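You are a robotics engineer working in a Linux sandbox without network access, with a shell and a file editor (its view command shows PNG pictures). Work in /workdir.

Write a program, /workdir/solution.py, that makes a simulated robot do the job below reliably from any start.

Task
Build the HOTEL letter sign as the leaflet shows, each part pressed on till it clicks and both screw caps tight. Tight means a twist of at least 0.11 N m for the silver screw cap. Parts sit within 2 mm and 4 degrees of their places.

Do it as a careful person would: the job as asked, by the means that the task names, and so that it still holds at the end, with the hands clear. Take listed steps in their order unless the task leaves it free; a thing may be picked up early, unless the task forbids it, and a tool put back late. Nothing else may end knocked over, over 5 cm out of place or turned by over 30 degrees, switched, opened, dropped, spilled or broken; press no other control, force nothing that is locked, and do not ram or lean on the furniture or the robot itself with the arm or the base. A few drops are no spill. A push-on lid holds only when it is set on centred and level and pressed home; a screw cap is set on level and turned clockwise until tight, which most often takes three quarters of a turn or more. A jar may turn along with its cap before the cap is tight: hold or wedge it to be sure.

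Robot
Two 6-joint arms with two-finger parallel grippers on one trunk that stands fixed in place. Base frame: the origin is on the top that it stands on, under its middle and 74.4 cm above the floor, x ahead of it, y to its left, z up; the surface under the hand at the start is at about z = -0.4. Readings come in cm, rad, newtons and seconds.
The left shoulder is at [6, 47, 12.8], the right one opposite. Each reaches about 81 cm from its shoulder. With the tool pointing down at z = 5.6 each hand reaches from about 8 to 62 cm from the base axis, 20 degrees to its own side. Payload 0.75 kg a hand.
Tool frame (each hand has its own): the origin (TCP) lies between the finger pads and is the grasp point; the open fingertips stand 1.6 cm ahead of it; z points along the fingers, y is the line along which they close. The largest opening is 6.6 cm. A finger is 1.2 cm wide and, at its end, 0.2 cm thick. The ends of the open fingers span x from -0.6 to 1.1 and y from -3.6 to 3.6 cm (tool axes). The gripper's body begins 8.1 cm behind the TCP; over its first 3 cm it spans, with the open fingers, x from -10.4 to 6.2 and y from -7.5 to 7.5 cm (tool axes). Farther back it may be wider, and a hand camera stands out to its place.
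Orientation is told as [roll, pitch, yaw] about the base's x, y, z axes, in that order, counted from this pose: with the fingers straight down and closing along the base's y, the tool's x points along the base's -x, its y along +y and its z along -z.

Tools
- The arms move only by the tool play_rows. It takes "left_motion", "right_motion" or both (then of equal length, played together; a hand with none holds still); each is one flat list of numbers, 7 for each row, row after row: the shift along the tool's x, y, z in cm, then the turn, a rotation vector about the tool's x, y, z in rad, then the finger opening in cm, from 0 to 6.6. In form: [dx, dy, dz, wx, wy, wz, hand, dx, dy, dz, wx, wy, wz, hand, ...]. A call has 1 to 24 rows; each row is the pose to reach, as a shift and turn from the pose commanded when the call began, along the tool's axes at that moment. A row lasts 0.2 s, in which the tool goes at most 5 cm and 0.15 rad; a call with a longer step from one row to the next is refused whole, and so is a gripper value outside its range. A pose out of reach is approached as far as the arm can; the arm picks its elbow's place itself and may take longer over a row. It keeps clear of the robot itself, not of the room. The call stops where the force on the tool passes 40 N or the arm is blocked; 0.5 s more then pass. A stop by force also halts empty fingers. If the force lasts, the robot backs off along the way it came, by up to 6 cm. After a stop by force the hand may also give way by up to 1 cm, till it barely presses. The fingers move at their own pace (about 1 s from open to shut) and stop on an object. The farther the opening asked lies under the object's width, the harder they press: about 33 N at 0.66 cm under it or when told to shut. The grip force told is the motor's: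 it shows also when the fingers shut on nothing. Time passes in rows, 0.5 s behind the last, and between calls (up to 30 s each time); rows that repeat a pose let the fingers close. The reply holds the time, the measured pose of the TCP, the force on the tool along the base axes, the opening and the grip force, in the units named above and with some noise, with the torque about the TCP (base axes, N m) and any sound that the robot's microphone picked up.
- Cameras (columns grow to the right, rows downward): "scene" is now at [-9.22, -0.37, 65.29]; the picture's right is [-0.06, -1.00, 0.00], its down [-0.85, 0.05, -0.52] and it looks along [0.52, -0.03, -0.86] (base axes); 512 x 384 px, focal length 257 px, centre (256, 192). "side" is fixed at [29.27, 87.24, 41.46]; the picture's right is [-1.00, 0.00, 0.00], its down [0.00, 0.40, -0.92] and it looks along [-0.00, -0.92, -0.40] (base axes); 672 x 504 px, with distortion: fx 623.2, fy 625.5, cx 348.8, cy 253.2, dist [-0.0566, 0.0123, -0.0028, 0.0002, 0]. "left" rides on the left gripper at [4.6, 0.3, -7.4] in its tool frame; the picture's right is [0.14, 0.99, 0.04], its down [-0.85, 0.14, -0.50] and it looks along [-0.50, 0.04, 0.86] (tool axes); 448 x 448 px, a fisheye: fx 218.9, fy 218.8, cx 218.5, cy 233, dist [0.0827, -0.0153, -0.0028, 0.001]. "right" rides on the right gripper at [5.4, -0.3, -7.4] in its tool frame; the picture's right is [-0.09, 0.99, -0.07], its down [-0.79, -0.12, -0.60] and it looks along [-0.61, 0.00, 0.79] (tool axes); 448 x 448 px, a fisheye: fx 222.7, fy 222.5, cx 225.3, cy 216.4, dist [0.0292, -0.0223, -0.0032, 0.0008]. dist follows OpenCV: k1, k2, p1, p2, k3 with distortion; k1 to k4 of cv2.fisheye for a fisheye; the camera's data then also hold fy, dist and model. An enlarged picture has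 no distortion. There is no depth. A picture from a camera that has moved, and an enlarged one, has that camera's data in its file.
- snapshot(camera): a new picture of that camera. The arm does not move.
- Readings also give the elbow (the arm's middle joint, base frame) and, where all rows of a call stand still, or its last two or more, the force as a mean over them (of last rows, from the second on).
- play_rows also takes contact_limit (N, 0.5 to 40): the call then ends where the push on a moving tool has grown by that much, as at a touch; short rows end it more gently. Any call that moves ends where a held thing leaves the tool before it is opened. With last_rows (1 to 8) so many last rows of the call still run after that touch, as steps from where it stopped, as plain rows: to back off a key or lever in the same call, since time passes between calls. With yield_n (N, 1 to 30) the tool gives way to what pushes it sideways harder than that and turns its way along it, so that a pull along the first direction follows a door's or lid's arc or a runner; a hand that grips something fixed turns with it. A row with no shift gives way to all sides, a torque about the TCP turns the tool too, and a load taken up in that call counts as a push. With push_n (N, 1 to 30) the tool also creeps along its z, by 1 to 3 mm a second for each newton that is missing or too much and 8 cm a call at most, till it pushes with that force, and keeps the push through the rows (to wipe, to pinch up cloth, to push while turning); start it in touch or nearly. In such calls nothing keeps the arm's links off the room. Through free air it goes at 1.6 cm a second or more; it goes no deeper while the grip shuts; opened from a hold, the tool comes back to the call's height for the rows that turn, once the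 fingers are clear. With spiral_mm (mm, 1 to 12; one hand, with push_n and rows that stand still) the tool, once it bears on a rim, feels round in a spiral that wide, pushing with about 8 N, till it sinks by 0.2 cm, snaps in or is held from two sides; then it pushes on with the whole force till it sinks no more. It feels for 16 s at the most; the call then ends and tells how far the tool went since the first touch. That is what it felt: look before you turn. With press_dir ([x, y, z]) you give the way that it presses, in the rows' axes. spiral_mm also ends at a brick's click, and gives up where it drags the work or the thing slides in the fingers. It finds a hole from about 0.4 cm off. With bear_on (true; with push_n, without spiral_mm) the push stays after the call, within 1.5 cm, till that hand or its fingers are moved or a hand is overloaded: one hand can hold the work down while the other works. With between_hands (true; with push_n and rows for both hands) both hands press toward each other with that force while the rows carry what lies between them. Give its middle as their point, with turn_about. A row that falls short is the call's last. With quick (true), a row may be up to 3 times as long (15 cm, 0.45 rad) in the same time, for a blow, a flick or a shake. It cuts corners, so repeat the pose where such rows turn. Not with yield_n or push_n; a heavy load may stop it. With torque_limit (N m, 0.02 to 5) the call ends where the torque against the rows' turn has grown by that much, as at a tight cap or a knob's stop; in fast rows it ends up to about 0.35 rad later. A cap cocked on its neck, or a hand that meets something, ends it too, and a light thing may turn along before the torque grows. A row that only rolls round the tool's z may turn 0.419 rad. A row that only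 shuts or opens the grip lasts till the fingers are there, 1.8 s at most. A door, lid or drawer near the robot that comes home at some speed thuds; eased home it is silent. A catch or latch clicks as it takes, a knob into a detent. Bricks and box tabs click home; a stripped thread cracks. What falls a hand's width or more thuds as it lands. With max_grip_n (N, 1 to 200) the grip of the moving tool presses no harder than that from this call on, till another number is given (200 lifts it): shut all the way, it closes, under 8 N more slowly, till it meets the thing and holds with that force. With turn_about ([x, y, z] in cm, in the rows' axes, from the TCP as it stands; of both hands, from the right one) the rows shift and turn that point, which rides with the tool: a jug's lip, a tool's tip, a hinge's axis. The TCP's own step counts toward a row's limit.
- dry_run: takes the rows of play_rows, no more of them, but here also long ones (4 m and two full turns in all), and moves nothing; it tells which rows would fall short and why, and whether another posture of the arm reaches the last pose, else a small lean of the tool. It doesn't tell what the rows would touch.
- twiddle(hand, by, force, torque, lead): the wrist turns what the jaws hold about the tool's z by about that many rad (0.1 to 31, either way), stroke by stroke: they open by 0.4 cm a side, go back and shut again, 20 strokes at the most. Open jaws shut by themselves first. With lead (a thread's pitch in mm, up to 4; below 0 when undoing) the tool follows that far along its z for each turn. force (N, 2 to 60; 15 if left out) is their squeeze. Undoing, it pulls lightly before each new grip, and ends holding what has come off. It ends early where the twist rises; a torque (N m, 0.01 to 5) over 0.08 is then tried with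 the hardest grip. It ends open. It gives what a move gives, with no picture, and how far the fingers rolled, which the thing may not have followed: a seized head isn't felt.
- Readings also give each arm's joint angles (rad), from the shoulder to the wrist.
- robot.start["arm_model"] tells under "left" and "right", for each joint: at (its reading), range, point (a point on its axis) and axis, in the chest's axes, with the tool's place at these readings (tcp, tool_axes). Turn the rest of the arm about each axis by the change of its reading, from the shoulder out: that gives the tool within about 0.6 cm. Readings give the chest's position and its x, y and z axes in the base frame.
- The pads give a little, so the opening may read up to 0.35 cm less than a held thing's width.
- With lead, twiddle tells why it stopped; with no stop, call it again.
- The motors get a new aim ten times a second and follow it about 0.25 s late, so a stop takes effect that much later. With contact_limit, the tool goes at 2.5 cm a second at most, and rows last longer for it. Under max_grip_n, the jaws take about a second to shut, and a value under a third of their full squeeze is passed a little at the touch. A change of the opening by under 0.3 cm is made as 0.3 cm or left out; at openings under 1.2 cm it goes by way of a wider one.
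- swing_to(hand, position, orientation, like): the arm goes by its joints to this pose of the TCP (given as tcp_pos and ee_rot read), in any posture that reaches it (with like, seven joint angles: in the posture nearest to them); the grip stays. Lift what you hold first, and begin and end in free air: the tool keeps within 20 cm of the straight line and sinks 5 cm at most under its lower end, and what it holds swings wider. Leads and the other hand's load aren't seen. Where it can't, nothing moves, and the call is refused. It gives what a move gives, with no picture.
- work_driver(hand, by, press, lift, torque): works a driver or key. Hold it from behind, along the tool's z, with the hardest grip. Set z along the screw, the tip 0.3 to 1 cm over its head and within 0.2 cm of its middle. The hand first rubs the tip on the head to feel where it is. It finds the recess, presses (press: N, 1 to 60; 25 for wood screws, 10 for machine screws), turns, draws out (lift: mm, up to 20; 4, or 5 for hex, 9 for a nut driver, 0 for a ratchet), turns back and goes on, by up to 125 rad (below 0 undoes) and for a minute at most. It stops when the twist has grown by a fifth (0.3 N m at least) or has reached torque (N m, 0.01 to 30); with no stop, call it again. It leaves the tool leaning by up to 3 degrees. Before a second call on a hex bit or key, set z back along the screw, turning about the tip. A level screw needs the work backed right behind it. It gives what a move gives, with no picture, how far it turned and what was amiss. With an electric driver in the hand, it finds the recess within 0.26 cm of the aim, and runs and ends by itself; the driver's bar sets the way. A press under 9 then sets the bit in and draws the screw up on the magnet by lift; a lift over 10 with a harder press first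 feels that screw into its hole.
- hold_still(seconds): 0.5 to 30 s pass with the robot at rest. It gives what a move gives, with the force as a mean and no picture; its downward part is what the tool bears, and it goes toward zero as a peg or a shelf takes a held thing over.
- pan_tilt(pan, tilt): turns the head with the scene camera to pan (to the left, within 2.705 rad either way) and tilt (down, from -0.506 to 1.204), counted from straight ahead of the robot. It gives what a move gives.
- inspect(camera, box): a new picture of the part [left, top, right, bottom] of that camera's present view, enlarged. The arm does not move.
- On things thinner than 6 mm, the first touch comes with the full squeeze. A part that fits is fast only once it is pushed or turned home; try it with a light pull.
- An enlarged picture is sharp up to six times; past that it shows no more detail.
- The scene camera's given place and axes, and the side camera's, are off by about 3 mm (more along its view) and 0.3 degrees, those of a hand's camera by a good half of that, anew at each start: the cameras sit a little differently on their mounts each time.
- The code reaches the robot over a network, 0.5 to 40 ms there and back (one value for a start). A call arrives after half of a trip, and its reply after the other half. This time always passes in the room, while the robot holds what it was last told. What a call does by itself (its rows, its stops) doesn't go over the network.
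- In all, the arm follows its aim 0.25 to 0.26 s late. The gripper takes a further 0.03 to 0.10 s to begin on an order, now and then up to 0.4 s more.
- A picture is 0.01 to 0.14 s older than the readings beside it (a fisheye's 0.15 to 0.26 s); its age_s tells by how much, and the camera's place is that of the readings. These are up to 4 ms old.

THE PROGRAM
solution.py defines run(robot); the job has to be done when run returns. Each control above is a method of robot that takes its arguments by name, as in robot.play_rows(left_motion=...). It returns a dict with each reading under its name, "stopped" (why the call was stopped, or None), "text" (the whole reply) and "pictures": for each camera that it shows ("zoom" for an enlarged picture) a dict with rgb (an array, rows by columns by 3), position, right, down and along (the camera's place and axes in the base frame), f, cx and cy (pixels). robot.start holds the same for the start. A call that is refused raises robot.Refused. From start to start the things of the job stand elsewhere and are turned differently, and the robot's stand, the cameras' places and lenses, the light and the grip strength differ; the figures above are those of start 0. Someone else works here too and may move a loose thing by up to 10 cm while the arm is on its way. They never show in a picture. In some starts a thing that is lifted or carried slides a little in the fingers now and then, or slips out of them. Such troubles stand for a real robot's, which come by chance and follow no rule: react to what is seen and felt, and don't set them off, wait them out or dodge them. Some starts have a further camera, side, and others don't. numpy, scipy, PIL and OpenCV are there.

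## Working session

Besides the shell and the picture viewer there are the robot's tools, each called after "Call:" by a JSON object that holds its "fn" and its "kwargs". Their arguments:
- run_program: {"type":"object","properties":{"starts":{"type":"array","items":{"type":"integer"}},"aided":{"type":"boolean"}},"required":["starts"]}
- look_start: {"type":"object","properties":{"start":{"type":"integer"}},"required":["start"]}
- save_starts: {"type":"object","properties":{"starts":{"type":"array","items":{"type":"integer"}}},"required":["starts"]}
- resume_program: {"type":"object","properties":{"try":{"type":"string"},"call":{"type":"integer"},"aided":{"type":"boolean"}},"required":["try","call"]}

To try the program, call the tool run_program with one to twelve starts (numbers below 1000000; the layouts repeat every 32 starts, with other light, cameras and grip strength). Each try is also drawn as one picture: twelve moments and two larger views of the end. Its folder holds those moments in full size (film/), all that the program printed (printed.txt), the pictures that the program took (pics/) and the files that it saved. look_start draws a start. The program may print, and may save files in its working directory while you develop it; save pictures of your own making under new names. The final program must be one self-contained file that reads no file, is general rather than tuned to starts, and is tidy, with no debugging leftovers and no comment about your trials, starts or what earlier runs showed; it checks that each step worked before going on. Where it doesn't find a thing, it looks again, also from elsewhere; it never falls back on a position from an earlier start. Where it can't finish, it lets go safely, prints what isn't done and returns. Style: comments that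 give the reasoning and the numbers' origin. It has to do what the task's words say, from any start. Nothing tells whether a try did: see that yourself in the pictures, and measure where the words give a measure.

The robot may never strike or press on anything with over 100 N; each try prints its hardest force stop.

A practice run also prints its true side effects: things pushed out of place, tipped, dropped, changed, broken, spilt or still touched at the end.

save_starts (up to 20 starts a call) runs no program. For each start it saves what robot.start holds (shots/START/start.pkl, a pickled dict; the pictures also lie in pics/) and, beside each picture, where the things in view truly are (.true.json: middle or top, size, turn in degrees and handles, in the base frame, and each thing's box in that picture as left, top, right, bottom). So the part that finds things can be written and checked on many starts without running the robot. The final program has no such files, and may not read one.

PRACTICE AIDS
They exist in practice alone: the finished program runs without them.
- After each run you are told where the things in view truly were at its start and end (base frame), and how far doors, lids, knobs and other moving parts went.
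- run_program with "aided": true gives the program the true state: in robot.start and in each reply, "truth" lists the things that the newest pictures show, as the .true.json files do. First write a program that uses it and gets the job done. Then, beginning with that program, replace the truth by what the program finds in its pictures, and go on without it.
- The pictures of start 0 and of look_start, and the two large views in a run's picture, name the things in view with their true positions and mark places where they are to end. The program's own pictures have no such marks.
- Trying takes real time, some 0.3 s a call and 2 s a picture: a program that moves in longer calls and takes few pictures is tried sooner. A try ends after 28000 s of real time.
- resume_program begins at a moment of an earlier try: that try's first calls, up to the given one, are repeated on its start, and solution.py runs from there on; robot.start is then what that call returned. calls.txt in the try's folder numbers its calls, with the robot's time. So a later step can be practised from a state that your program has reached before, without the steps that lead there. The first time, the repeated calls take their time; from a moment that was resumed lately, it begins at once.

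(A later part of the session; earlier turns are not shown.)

```bash
cd /workdir && cat src/i_*.py; cat x/hooks.py x/r1.py x/r2.py lg crop
```

```text
# --------------------------------------------------------------------------
# The job
# --------------------------------------------------------------------------

# The leaflet's steps: the kind of part, how many, and how far above its seat
# it first touches (the depth of slot or groove, the height of module, peg or stud).
STEPS = dict(module=(5, 0.46), block=(5, 0.9), face=(5, 0.5), bar=(1, 0.46), cap=(2, 0.86))


class Builder:
    def __init__(self, robot):
        self.robot = robot
        self.arms = [Arm(robot, "left"), Arm(robot, "right")]
        self.arm = None                            # the arm at work; the other one rests
        self.fitted = {(kind, i): None for kind in STEPS for i in range(STEPS[kind][0])}
        for arm in self.arms:
            arm.swing(arm.chain.angles(arm.rest))
        view = panorama(robot)
        self.bench, self.camera = Bench(view, *find_plate(view)), view.T
        self.bench.search(view, KIT)
        for arm in self.arms[::-1]:
            self.use(arm)

    def use(self, arm):
        """Puts the working arm to rest and takes another, or none."""
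        if self.arm and self.arm is not arm:
            self.arm.travel(self.arm.rest, self.bench.relief(), opening=WIDEST)
        self.arm = arm
        if arm and not arm.calibrated:
            self.calibrate()

    def calibrate(self):
        """Looks at the sign from several poses, first from a height that no error can bridge."""
        arm, bench = self.arm, self.bench
        shoulder = arm.chain.shoulder
        way = (apply(bench.plate.T, (-15 * np.sign(shoulder[1]), 0, 0)) - shoulder) * [1, 1, 0]
        x, y, _ = shoulder + unit(way) * np.clip(norm(way), 32, 48)
        for dx, height, yaw, lean in ((0, 20, 0, 0), (4, 15, 0.9, 0.1), (9, 11, -0.7, -0.2)):
            turn = spun("y", lean) @ spun("z", yaw * -np.sign(shoulder[1])) @ DOWN
            arm.go([pose((x + dx, y, bench.level + height), turn)], WIDEST, 4.0)
            if not arm.calibrated:
                arm.calibrated = arm.find_mount()
            arm.look(bench.things())

    def survey(self):
        self.use(None)
        view = panorama(self.robot)
        view.T = self.camera
        self.bench.review(view)
        self.bench.search(view, KIT)

    def look_at(self, part):
        return self.arm.look(self.bench.things(part) + [self.bench.mat], [part])

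    def take(self, move):
        """Picks a part up, unless a closer look calls for another plan."""
        self.use(move.arm)
        arm, bench, part = move.arm, self.bench, move.part
        # The first look is from above, whatever the grasp: a grazing view misjudges distance.
        upright = gap(part.T @ move.grasp, part.T @ move.grasp)
        axis = np.cross((part.T @ move.grasp)[:3, 2], -UP)
        upright[3:] = unit(axis) * max(0, np.arcsin(norm(axis)) - 0.35)
        arm.travel(backed(moved(part.T, upright) @ move.grasp, 4.5), bench.relief(), opening=WIDEST)
        found, score = bench.find_again(self.look_at(part), part)
        if score < least_score(part) - 0.1:
            raise Mishap("the part isn't where it was")
        change = gap(part.T, found.T)
        part.T, part.leds = found.T, found.leds
        if norm(change[:3]) > 0.5 or norm(change[3:]) > 0.2:
            return False
        self.close_on(move, spread((0.12, 0.12, 0.03), (0.005, 0.005, 0.03)))
        return True

    def close_on(self, move, covariance):
        """Takes a last look from 2 cm, goes down and shuts the fingers."""
        arm, part = move.arm, move.part
        arm.settle(backed(part.T @ move.grasp, 2), 0.25, 2, move.width + SLACK)
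        self.fit = fit = fit_body(self.look_at(part), part, self.bench.things(part), covariance)
        if fit.score < least_score(part) - 0.2:
            raise Mishap("the part has just been moved")
        part.T = fit.T
        arm.settle(part.T @ move.grasp, 0.13, 3)
        arm.play([arm.aim], 0)
        # The pads give by about 1 mm.
        if abs(arm.width + 0.1 - move.width) > 0.25:
            raise Mishap("the fingers didn't get the part")
        # Closing has centred and aligned it.
        slide = gap(inv(move.grasp), inv(arm.T) @ part.T) * [1, 0, 1, 0, 1, 0]
        arm.held, arm.hold, arm.grip = part, moved(inv(move.grasp), slide), arm.width

    def hand_over(self, place, move):
        """Holds the part out, for the other hand to take."""
        giver, bench = self.arm, self.bench
        self.carry(place)
        self.arm = move.arm
        self.arm.travel(backed(move.part.T @ move.grasp, 6), bench.relief(), opening=move.width + SLACK)
        self.look_at(move.part)
        self.close_on(move, spread(0.2, 0.02))
        giver.release(6)
        giver.travel(giver.rest, bench.relief(), opening=WIDEST)

    def carry(self, T):
        """Brings the held part to a pose."""
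        arm = self.arm
        load = [apply(arm.hold, arm.held.shape.points[::4])]
        arm.travel(T @ inv(arm.hold), self.bench.relief(arm.held), load)
        self.check_hold()

    def check_hold(self):
        """Looks where the hand is, and how the part sits in it."""
        arm, bench, part = self.arm, self.bench, self.arm.held
        if arm.width < arm.grip - 0.5:
            raise Mishap("the part has slipped out")
        part.T = arm.T @ arm.hold
        near_sign = bench.plate.distance(part.T[:3, 3]) < 7
        view = arm.look(bench.sign() if near_sign else bench.things(part) + [bench.mat], bench.loose)
        view.T = inv(arm.T) @ arm.calibration.poses(arm.q)[1]
        # Between the fingers it can slide along the tool's x and z, and turn about y.
        fits = []
        for slack in (1, 3):
            fits.append(fit_body(view, part.at(arm.hold), [], spread(
                (0.15 * slack, 0.05, 0.15 * slack), (0.03, 0.05 * slack, 0.02))))
            if fits[-1].score > 0.85:
                break
        self.fit = fit = fits[-1] if fits[-1].score > fits[0].score + 0.1 else fits[0]
        if fit.score < 0.4:
            raise Mishap("the part doesn't sit in the fingers as it should")
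        arm.hold, part.T = fit.T, arm.T @ fit.T

    def set_down(self, T):
        arm, part = self.arm, self.arm.held
        self.carry(raised(T, 2))
        if norm(gap(T, levelled(T))) > 0.1:
            arm.settle(T @ inv(arm.hold), 0.12, 3)
            part.leds = np.array([0.2, 0, 0, 0])
        else:
            arm.settle(raised(T, 0.3) @ inv(arm.hold), 0.3, 1)
            arm.lower(0.3, 0)
        part.T = levelled(arm.T @ arm.hold)
        part.T = raised(part.T, -self.bench.relief(part).headroom(part.points()))
        self.arm.release()

    def insert(self, seat):
        """Sets the held part on its seat so that it sinks in. The play is only 0.3 mm."""
        arm, part = self.arm, self.arm.held
        entry = STEPS[part.kind][1] * self.bench.scale
        rim = raised(seat, entry)
        if part.kind == "bar":
            # Too long to drop in all at once, it dips in with one corner. That slides
            # to the groove's front wall, then along it until the other end drops.
            along, front = seat[:3, 1] * np.sign(apply(inv(arm.hold), TIP)[1]), -self.bench.plate.T[:3, 1]
            rim = moved(rim, np.r_[0.2 * UP - 0.6 * along - 0.3 * front,
                                   np.cross(UP, 0.02 * along + 0.13 * front)])
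        self.carry(raised(rim, 2))
        for _ in range(4):
            arm.settle(raised(rim, 0.45) @ inv(arm.hold), 0.2, 2)
            self.check_hold()
            arm.settle(raised(rim, 0.15) @ inv(arm.hold), 0.1, 3)
            arm.lower(arm.height_over(seat) - entry + 0.3, 2)
            stir = np.array([(np.cos(1.3 * i), np.sin(1.3 * i), 0) for i in range(18)])
            if part.kind == "bar":
                arm.slide(np.linspace(0.2 * front, 1.6 * front, 8) + 0.2 * stir[:8])
                for _ in range(3):
                    arm.slide(np.linspace(0.1 * along, 0.45 * along, 5) + 0.25 * (stir[1:6] - stir[0]))
            elif arm.height_over(seat) > entry - 0.22 and part.kind != "block":
                # On the rim, it is stirred round with a growing force until it drops in.
                # Not so a block: 3 N sideways lever the module under it out of its slot.
                arm.push([*np.linspace([1], [3.3], 18) * stir, 0 * UP, 0 * UP], arm.aim)
            if arm.height_over(seat) < entry - 0.2:
                part.T = seat
                return
        raise Mishap("the part doesn't go in")

    def stands_out(self, part):
        """How far the highest corner of an inserted part is above its seat."""
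        view = self.arm.look(self.bench.sign(), self.bench.loose)
        self.fit = fit = fit_body(view, part, self.bench.sign(), spread((0.1, 0.1, 0.2), 0.03))
        off = (part.at(fit.T).points() - part.points())
        if fit.score < 0.6 or norm(off[:, :2]).max() > 0.35:
            raise Mishap("the part isn't in its seat")
        return off[:, 2].mean()

    def press_home(self, part):
        """Presses on an inserted part with the fingertips, harder and harder until it clicks.

        Pressing from the grip would do worse: the fingers slide from about 22 N
        on, and they twist the part, which levers out the one beneath.
        """
        arm = min(self.arms, key=lambda arm: pressing_pose(arm, part, part.T, self.bench.scale)[0]
                  + (arm is not self.arm))
        self.use(arm)
        _, tool, opening = pressing_pose(arm, part, part.T, self.bench.scale)
        arm.travel(raised(tool, 2.6), self.bench.relief(), opening=opening)
        high = self.stands_out(part)
        if high > STEPS[part.kind][1] - 0.1:
            raise Mishap("the part rests on the rim")
        arm.settle(raised(tool, high + 0.35), 0.2, 2)
        arm.lower(0.35 + max(0, high - 0.15), 3)
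        aim, force = arm.aim_for(arm.q), 3
        # Catches take up to 25 N, friction in the joints some more; at 40 N the robot stops.
        try:
            for goal in (18, 24, 29, 33, 36):
                if not arm.clicks and norm(arm.reply[arm.name + "_contact_force"]) < 34.5:
                    arm.push(-np.outer(np.r_[np.linspace(force, goal, 4)[1:], goal], UP), aim)
                    force = goal
            arm.push(-np.outer(np.linspace(force, 0, 4)[1:], UP), aim)
            arm.go([raised(tool, 2.6)])
        except Mishap:
            arm.go([raised(arm.T, 2)])
            arm.swing(arm.calibration.angles(raised(tool, 2.6)))
        return self.stands_out(part)

    def screw_on(self, cap):
        """Turns a cap clockwise, stroke by stroke, until it is tight."""
        arm, total = self.arm, 0

        def hand(roll, tool=cap.T @ pose(turn=DOWN) @ pose((0.1, 0, 0) - TIP)):
            turn = arm.calibration.angles(tool)[5] - roll
            return cap.T @ flat(0, 0, 0, turn) @ inv(cap.T) @ tool

        over = 0
        for _ in range(8):
            roll, tool = arm.q[5], arm.T
            while roll < 2.5 and over < 14:
                step = 0.14 if total > 19 or over else 0.56
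                roll, total = roll + step, total + step
                arm.go([hand(roll, tool)])
                lag = arm.aim[5] - arm.q[5]
                over += lag > 0.032 or over > 0
                log('   turn %.2f lag %.3f' % (total, lag), arm.reply[arm.name + '_ft_torque'][2], arm.width, arm.reply[arm.name + '_contact_force'])
            arm.release(1)
            if over >= 14:
                break
            arm.go([raised(hand(roll), 1) for roll in (0, -2.6)])
            self.stands_out(cap)
            arm.settle(hand(-2.6), 0.1, 3)
            arm.play([arm.aim], 0)
        self.stands_out(cap)

    def recover(self):
        """Sets down what is held, draws the arms in and looks over the bench anew."""
        for arm in sorted(self.arms, key=lambda arm: arm.held is not None):
            if norm((arm.T - arm.rest)[:3, 3]) > 5:
                self.arm = arm
                if arm.held and arm.width > 0.5:
                    arm.go([raised(arm.T, 2)])
                    arm.swing(arm.q)
                    self.set_down(self.place_nearby())
                else:
                    arm.release()
                    arm.swing(arm.q)
                self.use(None)
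        self.survey()

    def place_nearby(self):
        arm, part = self.arm, self.arm.held
        relief = self.bench.relief(part)
        places = np.array([T for T, _ in free_places(part, relief, self.bench.level)])
        tools = places @ inv(arm.hold)
        room = relief.headroom(apply(tools, np.vstack(hand_points(arm.grip + SLACK))), 1.25)
        cost = (self.arm.chain.strain(tools) + np.where(room > 0.1, 0, np.inf) + 5 * tools[:, 2, 2]
                + 0.05 * norm(places[:, :3, 3] - part.T[:3, 3]))
        return places[cost.argmin()]

    def choose(self, kind, todo):
        """The next part and seat, from the pairing that needs the fewest regrasps."""
        bench = self.bench
        parts = [part for part in bench.loose if part.kind == kind]
        costs = np.full((len(parts), len(todo)), 100.0)
        for (j, part), (k, i) in itertools.product(enumerate(parts), enumerate(todo)):
            if part.letter in ("", LETTERS[i]):
                costs[j, k] = min(4, direct_cost(bench, self.arms, part, seats_of(bench, kind, i)))
        j, k = min(zip(*linear_sum_assignment(costs)), key=lambda pair: costs[pair])
        return parts[j], todo[k]

    def advance(self):
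        """Does the next thing that the first open step needs."""
        bench = self.bench
        kind = next(kind for kind, i in self.fitted if not self.fitted[kind, i])
        part, i = self.choose(kind, [i for k, i in self.fitted if k == kind and not self.fitted[k, i]])
        seats = seats_of(bench, kind, i)
        on_its_side = kind == "bar" and part.T[2, 2] < 0.7
        moves = (plan_hand_over if on_its_side else plan)(bench, self.arms, part, seats)
        if not self.take(moves[0]):
            return
        move = moves[-1]
        if len(moves) > 1:
            self.hand_over(moves[0].target, move)
        if not move.last:
            return self.set_down(move.target)
        self.arm.clicks = self.arm.pops = 0
        self.insert(move.target)
        if kind == "cap":
            self.screw_on(part)
        else:
            self.arm.release()
            self.press_home(part)
            if not self.arm.clicks and kind == "bar":
                part.T = rolled(part.T, 2)
                return
            if not self.arm.clicks:
                raise Mishap("no click")
        self.fitted[kind, i] = part
        bench.loose.remove(part)
        bench.seated.append(part)


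import time, pickle, traceback
np.set_printoptions(precision=2,suppress=True,linewidth=200)
LOG=open('log.txt','w'); ST=dict(t=0,n=0,mis=0,w=time.time())
def log(*a): print('%4d'%ST['t'],*a,file=LOG,flush=True)
def dump(view,bodies,name):
    k=2 if view.rgb.shape[0]<500 else 1
    im=cv2.resize(view.rgb*(.7+.3*view.usable[...,None]),None,fx=k,fy=k,interpolation=cv2.INTER_CUBIC).clip(0,255).astype('u1')
    for u in (view.project(visible_edges(view,bodies,spacing=5)[0])+.5)*k-.5:
        if 0<=u[0]<im.shape[1]-1 and 0<=u[1]<im.shape[0]-1: im[int(u[1]):int(u[1])+2,int(u[0]):int(u[0])+2]=(255,0,0)
    cv2.imwrite('%03d%s.jpg'%(ST['n'],name),im[...,::-1],[1,88])
def hook(cls,name,before=None,after=None):
    f=getattr(cls,name)
    def g(self,*a,**k):
        c=before(self,*a,**k) if before else None
        r=f(self,*a,**k)
        if after: after(self,r,c,*a,**k)
        return r
    setattr(cls,name,g)
def _note(s,r,c,reply):
    ST['t']=reply['t']
    if reply.get('heard') or reply['stopped']: log('   HEARD' ,reply.get('heard'),reply['stopped'],reply[s.name+'_contact_force'])
hook(Arm,'note',after=_note)
def _look(s,v,c,*a): ST['n']+=1; ST['v']=v; ST['vT']=v.T; ST['l']='#%d look %.2f/%d %s'%(ST['n'],v.fit.score,v.fit.count,v.surprise[:3])
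hook(Arm,'look',after=_look)
def _again(s,r,c,view,part):
    if view.fisheye is not None:
        log('  ',ST['l'],'part %.2f'%r[1],gap(part.T,r[0].T),r[0].leds if part.kind=='module' else ''); dump(view,s.things(part)+[r[0],s.mat],'sight')
hook(Bench,'find_again',after=_again)
def _hold(s,r,c):
    log('  ',ST['l'],'hold %.2f/%d'%(s.fit.score,s.fit.count),gap(c,s.arm.hold),'w %.2f'%s.arm.width); v=ST['v']; v.T=s.arm.calibration.poses(s.arm.q)[1]; dump(v,s.bench.things(),'hold')
hook(Builder,'check_hold',lambda s:s.arm.hold,_hold)
LEAN=lambda T:int(round(180-np.degrees(tilt_of(T))))
hook(Builder,'take',lambda s,m:log('MOVE',m.part.kind,m.part.letter,m.arm.name,m.part.T[:3,3],'->',m.target[:3,3],'seat' if m.last else 'stage','lean',LEAN(m.part.T@m.grasp),LEAN(m.target@m.grasp),'w %.2f cost %.1f wall %d'%(m.width,plan.cost,time.time()-ST['w'])),
     lambda s,r,c,m:log('  ',ST['l'],'took',r and round(s.fit.score,2),'w %.2f'%m.arm.width,'miss',gap(m.part.T@m.grasp,m.arm.T)[:3]))
hook(Builder,'insert',lambda s,seat:ST.update(seat=seat,b=s))
def OFF():
    b=ST.get('b'); return gap(np.eye(4),inv(ST['seat'])@b.arm.T@b.arm.hold) if b and b.arm and b.arm.held and norm((b.arm.held.T-ST['seat'])[:3,3])<4 else ''
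hook(Arm,'lower',lambda s,d,f:OFF(),lambda s,r,c,d,f:log('   lower',c,OFF(),s.reply[s.name+'_contact_force']))
hook(Arm,'push',None,lambda s,r,c,f,a:log('   push %d'%norm(np.array(f))[-1],OFF(),apply(s.T,TIP),s.reply[s.name+'_contact_force']))
hook(Builder,'stands_out',None,lambda s,r,c,p:(log('  ',ST['l'],'STANDS %.2f'%s.fit.score,gap(np.eye(4),inv(p.T)@s.fit.T)),dump(ST['v'],s.bench.things(),'seated')))
hook(Builder,'calibrate',None,lambda s,r,c:log('calibrated',s.arm.name,s.arm.calibrated,ST['l']))
def _search(s,r,c,view,keys):
    if len(keys)==len(KIT): ST['n']+=1; log('#%d SURVEY missing'%ST['n'],s.missing(),'scale %.3f'%s.scale,s.plate.T[:3,3]); dump(view,s.things(),'survey')
hook(Bench,'search',None,_search)
def drive(b,until=lambda b:all(b.fitted.values()),most=4):
    while not until(b):
        try: b.advance()
        except Mishap as m:
            log('MISHAP',m); ST['mis']+=1; dump(ST['v'],b.bench.things(),'mishap')
            if ST['mis']>most: return
            b.recover()

hook(Builder,'hand_over',None,lambda s,r,c,p,m:(log('  ',ST['l'],'HANDED %.2f w %.2f'%(s.fit.score,m.arm.width),gap(inv(m.grasp),m.arm.hold)),dump(ST['v'],s.bench.things(),'hand')))
def peek(b,point,half=12,cam='scene'):
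    v=View(b.robot.start['pictures'][cam]); v.T=b.camera if cam=='scene' else v.T
    u=v.project(np.array(point)); r=half*v.f[0]/norm(point-v.T[:3,3])
    im=b.robot.inspect(camera=cam,box=[float(x) for x in (u[0]-r,u[1]-.75*r,u[0]+r,u[1]+.75*r)])['pictures']['zoom']['rgb']
    ST['n']+=1; cv2.imwrite('%03dpeek.jpg'%ST['n'],np.uint8(im)[...,::-1]); log('   #%d peek'%ST['n'])

def run(robot):
    try:
        b=Builder(robot)
        drive(b,lambda b:b.fitted['bar',0])
        b.survey()
    except Exception: log(traceback.format_exc())

def run(robot):
    b=Builder(robot); al=b.fitted
    for kind in('bar','cap'):
        try:
            b.fitted={k:None for k in al if k[0]==kind}; ST['mis']=0
            drive(b,lambda b:any(b.fitted.values()),most=1); b.recover()
        except Exception: log(traceback.format_exc())
#!/bin/bash
# lg RUN_PATTERN [grep pattern]: compact log
cat /workdir/runs/$1/log.txt | grep -E "${2:-.}" | sed -E 's/([0-9])\.([] ])/\1\2/g; s/ +/ /g; s/([[ -])0\./\1./g; s/\[ /[/g; s/ \]/]/g; s/,//g'
#!/usr/bin/env python3
# crop RUN n n n ... : montage of the middles of dumped hand views
import sys,glob,cv2,numpy as np
sys.path.insert(0,'/workdir'); from mont import mont
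ims=[]
for a in sys.argv[1:]:
    if '_' in a: d=a; continue
    f=glob.glob('/workdir/runs/%s/%03d*.jpg'%(d,int(a)))[0]; im=cv2.imread(f)[...,::-1]
    im=np.ascontiguousarray(im[170:630,220:680]); cv2.putText(im,f.split('/')[-1][:-4],(3,16),0,.6,(0,255,0),2); ims.append(im)
mont(ims,'/workdir/v/a.png',3 if len(ims)<7 else 4,1 if len(ims)<7 else .75)
```

```bash
cd /workdir && ls runs | tail -22 | tr '\n' ' '; ./lg 019_start24 | head -24; echo; for s in runs/012_*; do echo $s; ./lg ${s#runs/} | grep -B3 -A6 'HEARD pop' | cut -c1-150 | head -34; done
```

```text
009_start8 010_start3 010_start8 011_start5 011_start8 012_start0 012_start24 013_start0 013_start1 013_start24 014_start0 014_start1 014_start24 014_start3 015_start1 016_start1 017_start0 018_start0 019_start0 019_start1 019_start24 019_start3  5 #1 SURVEY missing [] scale .934 [29.72 -4.08 1.5]
 27 calibrated right True #4 look .90/928 [-.07 .13 .07]
 40 calibrated left True #7 look .92/855 [-.05 -.17 .02]
 40 MOVE bar right [52.04 -19.18 1.06] -> [42 0 6.5] stage lean 0 45 w 1.59 cost 2.5 wall 46
 49 #8 look .91/601 [-.1 .07 .09] part .91 [.01 .1 -.02 -0 -0 -.01] 
 58 #9 look .92/364 [.19 .08 -.11] took .85 w 1.49 miss [.1 .09 .04]
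 62 #10 look .96/259 [.02 -.22 .04] hold .91/121 [-.19 .02 .32 .01 -.01 -0] w 1.49
 83 #12 look .76/559 [-.11 -.05 .12] HANDED .90 w 1.02 [.06 0 -.05 0 -0 0]
 87 #13 look .94/237 [.05 .11 -.08] hold .91/113 [.11 .05 .03 .01 .02 0] w 1.02
 90 #14 look .97/255 [.03 .05 -.05] hold .92/111 [.15 -.02 -.29 -0 .03 -0] w 1.02
 94 lower [.23 -.54 .83 -.02 -.13 -0] [.24 -.58 .62 -.02 -.13 -0] [-.8 3.9 10.9]
 96 push 2 [-.08 -.46 .36 -.01 -.11 0] [25.11 -3.09 1.76] [2.4 2.4 8.2]
 98 push 2 [-.07 -.21 .29 0 -.1 .01] [25.09 -2.84 1.71] [5.4 -3.5 8.4]
 99 push 2 [-.09 -.17 .27 .01 -.1 .01] [25.07 -2.79 1.7] [4.7 -7.2 8.8]
 101 push 2 [-.1 -.07 .24 .01 -.1 .01] [25.05 -2.69 1.68] [6.0 -10.0 6.9]
 104 #15 look .97/264 [.03 -.03 -0] hold .96/117 [.02 -.01 -.1 -0 0 0] w 1.02
 110 lower [.26 -.65 .79 -.02 -.13 -0] [.27 -.64 .7 -.02 -.13 -0] [-2.0 4.6 12.7]
 113 push 2 [-.12 -.6 .41 -.01 -.11 .01] [25.1 -3.27 1.71] [2.4 2.9 10.4]
 114 push 2 [-.13 -.6 .41 -.01 -.11 .01] [25.08 -3.27 1.71] [5.4 -5.4 12.4]
 116 push 2 [-.11 -.18 .37 .01 -.1 .01] [25.07 -2.83 1.7] [4.9 -6.0 10.4]
 117 push 2 [-.12 -.12 .36 .01 -.1 .01] [25.06 -2.78 1.69] [5.5 -8.4 9.3]
 120 #16 look .96/267 [.04 .03 -0] hold .97/118 [-.03 0 -.05 -0 .01 -0] w 1.02
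 127 lower [.25 -.61 .79 -.02 -.13 0] [.26 -.64 .71 -.02 -.13 0] [-2.5 5.1 11.3]
 129 push 2 [.08 -.68 .67 -.02 -.12 .01] [25.31 -3.31 1.89] [4.1 -.6 13.7]

runs/012_start0
runs/012_start24
 449 #51 look .89/612 [-.05 .1 -.03] hold .95/178 [-0 .02 .01 -.01 0 -0] w 5.15
 452 #52 look .93/484 [-.03 -.03 -.04] hold .99/181 [-0 -0 0 0 -0 -0] w 5.15
 458 lower [.04 -.02 .85 0 0 0] [.07 0 .76 0 -0 0] [-.6 2.1 .2]
 462 HEARD pop None [-.6 -1.1 .0]
 462 push 0 [.03 .09 .71 .01 -0 0] [-.6 -1.1 .0]
 467 #53 look .92/490 [.06 -.01 -.01] hold .99/182 [-.01 -0 -.01 0 .01 0] w 5.15
 470 lower [-.02 -.01 .94 0 0 0] [.06 -.07 .85 0 -0 0] [-2.4 1.1 2.4]
 475 push 0 [.01 0 .51 .01 -.01 -0] [-.3 -.7 .6]
 477 push 14 [.09 .06 .13 0 -.01 -.01] [-.1 -3.2 8.8]
 478 push 22 [.06 .01 .06 -.01 -.02 -.01] [.7 -5.5 17.1]
--
 621 #68 look .95/370 [.04 .02 -.02] hold .96/179 [0 -.01 -0 -0 -.01 0] w 1.49
 629 lower [-.02 -.05 .91 -0 -0 0] [.04 -.04 .6 -0 -.01 -0] [-1.0 .4 -.2]
 630 push 14 [.27 -.09 .19 .01 -.03 .02] [5.0 10.8 9.4]
 632 HEARD pop None [5.3 14.0 16.6]
 632 push 22 [.35 -.09 .13 .02 -.04 .04] [5.3 14.0 16.6]
 633 HEARD snap None [1.6 1.4 .7]
 633 push 1 [.29 -.04 .17 .03 -.04 .04] [1.6 1.4 .7]
 637 #69 look .95/595 [.03 -.01 -.01] SEATED .99 [.01 -.04 .15 -0 0 -.01]
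 637 MOVE block L left [42.62 12.65 1.52] -> [15.14 1.55 .71] stage lean 0 0 w 1.78 cost 4.4 wall 736
 645 #70 look .80/290 [0 .11 -.04] part .96 [.05 .05 -0 -0 0 0] 
```

```bash
cd /workdir && ./lg 012_start24 'MOVE|HEARD|SEATED|MISHAP' | awk '$1>470' | cut -c1-130 | head -40; ./lg 019_start0 'lower|push|HEARD|STANDS' | head -16 | cut -c1-130
```

```text
 490 HEARD snap None [.6 -3.4 24.3]
 494 #54 look .90/594 [-.03 .01 -.01] SEATED .98 [.02 .04 .02 0 0 -.03]
 494 MOVE block H left [42.77 20.52 1.52] -> [30.2 10.63 2.54] seat lean 0 0 w 5.23 cost .1 wall 595
 539 HEARD snap None [-.5 -4.2 19.7]
 543 #59 look .92/459 [.01 -.04 0] SEATED .96 [-.01 .01 .05 0 0 -.01]
 543 MOVE block T right [43.23 -4.58 1.52] -> [31 -3.92 2.54] seat lean 0 0 w 1.78 cost .3 wall 646
 595 HEARD snap None [3.8 5.5 25.1]
 599 #64 look .91/666 [.02 .01 -.02] SEATED .99 [-.02 -.01 .01 -0 0 -.01]
 599 MOVE block E right [44.66 4.38 1.52] -> [31.4 -11.2 2.54] seat lean 20 20 w 1.59 cost 2.3 wall 700
 632 HEARD pop None [5.3 14.0 16.6]
 633 HEARD snap None [1.6 1.4 .7]
 637 #69 look .95/595 [.03 -.01 -.01] SEATED .99 [.01 -.04 .15 -0 0 -.01]
 637 MOVE block L left [42.62 12.65 1.52] -> [15.14 1.55 .71] stage lean 0 0 w 1.78 cost 4.4 wall 736
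 662 MOVE block L right [15.23 1.7 .71] -> [31.8 -18.48 2.54] seat lean 0 0 w 1.78 cost 1.4 wall 754
 715 HEARD snap None [4.0 2.8 30.6]
 719 #77 look .86/519 [0 -.04 -.01] SEATED .97 [.06 -.01 0 -.01 .01 0]
 719 MOVE face T right [45.27 -19.22 .96] -> [31 -3.92 4.04] seat lean 0 0 w 1.78 cost .1 wall 808
 773 HEARD snap None [1.9 2.6 19.7]
 778 #83 look .91/799 [.11 .05 -.04] SEATED .98 [-.04 .03 0 -.03 .01 -.01]
 778 MOVE face O right [42.78 -12.62 .96] -> [30.6 3.35 4.04] seat lean 0 0 w 5.23 cost .3 wall 868
 94 lower [-.17 .62 .93 .02 .13 0] [-.27 .61 .81 .03 .13 0] [-2.1 -3.6 10.8]
 96 push 2 [.18 .61 .47 .03 .1 -0] [18.77 1.91 1.95] [4.1 -1.1 7.3]
 98 push 2 [.18 .61 .45 .03 .11 -0] [18.77 1.92 1.95] [3.1 -.5 11.2]
 100 push 2 [.13 .18 .3 .01 .11 -.01] [18.78 2.35 1.91] [3.4 -2.9 8.8]
 101 push 2 [.12 .17 .3 .01 .11 -0] [18.78 2.37 1.91] [1.8 -7.4 10.7]
 114 lower [-.33 .75 .85 .02 .13 0] [-.31 .62 .65 .03 .13 0] [-2.2 -5.6 7.8]
 117 push 2 [.1 .65 .32 .04 .11 -0] [18.81 1.66 1.92] [3.6 -1.3 9.4]
 118 push 2 [.12 .51 .3 .03 .11 -.01] [18.78 1.8 1.96] [2.5 -2.3 8.2]
 120 push 2 [.06 .2 .21 .01 .11 -0] [18.79 2.11 1.94] [2.7 -1.0 10.3]
 121 push 2 [.05 -.01 .17 0 .11 -0] [18.76 2.33 1.96] [1.2 -6.0 7.9]
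 126 #16 look .95/297 [.15 -.02 .02] STANDS .93 [-.04 -0 .11 -0 -0 -0]
 130 lower [-1.2 -1.6 8.9]
 132 push 18 [19.28 -3.57 2.92] [1.7 3.3 16.2]
 133 HEARD snap None [3.0 3.7 20.7]
 133 push 24 [19.3 -3.55 2.82] [3.0 3.7 20.7]
 134 push 0 [19.25 -3.84 2.83] [.4 -1.7 -.9]
```

```bash
cd /workdir && ls runs/012_start24 | grep -v jpg; ./lg 012_start24 | awk '$1>=458 && $1<=494' | cut -c1-130; grep -n -i -E "snap|pop" runs/012_start24/calls.txt | head; tail -c 600 runs/012_start24/printed.txt
```

```text
calls.txt
film
film.png
log.txt
pics
printed.txt
solution.py
 458 lower [.04 -.02 .85 0 0 0] [.07 0 .76 0 -0 0] [-.6 2.1 .2]
 462 HEARD pop None [-.6 -1.1 .0]
 462 push 0 [.03 .09 .71 .01 -0 0] [-.6 -1.1 .0]
 467 #53 look .92/490 [.06 -.01 -.01] hold .99/182 [-.01 -0 -.01 0 .01 0] w 5.15
 470 lower [-.02 -.01 .94 0 0 0] [.06 -.07 .85 0 -0 0] [-2.4 1.1 2.4]
 475 push 0 [.01 0 .51 .01 -.01 -0] [-.3 -.7 .6]
 477 push 14 [.09 .06 .13 0 -.01 -.01] [-.1 -3.2 8.8]
 478 push 22 [.06 .01 .06 -.01 -.02 -.01] [.7 -5.5 17.1]
 479 push 1 [.1 .06 .14 -.01 -.02 -.01] [.0 -.5 1.9]
 487 lower [-.1 .4 4.6]
 488 push 20 [-.7 -4.2 19.1]
 490 HEARD snap None [.6 -3.4 24.3]
 490 push 26 [.6 -3.4 24.3]
 491 push 1 [.4 -1.4 2.5]
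 494 #54 look .90/594 [-.03 .01 -.01] SEATED .98 [.02 .04 .02 0 0 -.03]
 494 MOVE block H left [42.77 20.52 1.52] -> [30.2 10.63 2.54] seat lean 0 0 w 5.23 cost .1 wall 595
2:2 1.1 s snapshot
4:4 2.2 s snapshot
8:8 7.0 s snapshot
22:22 26.1 s snapshot
23:23 26.2 s snapshot
25:25 29.3 s snapshot
27:27 32.9 s snapshot
30:30 39.7 s snapshot
32:32 42.6 s snapshot
37:37 52.2 s snapshot
```

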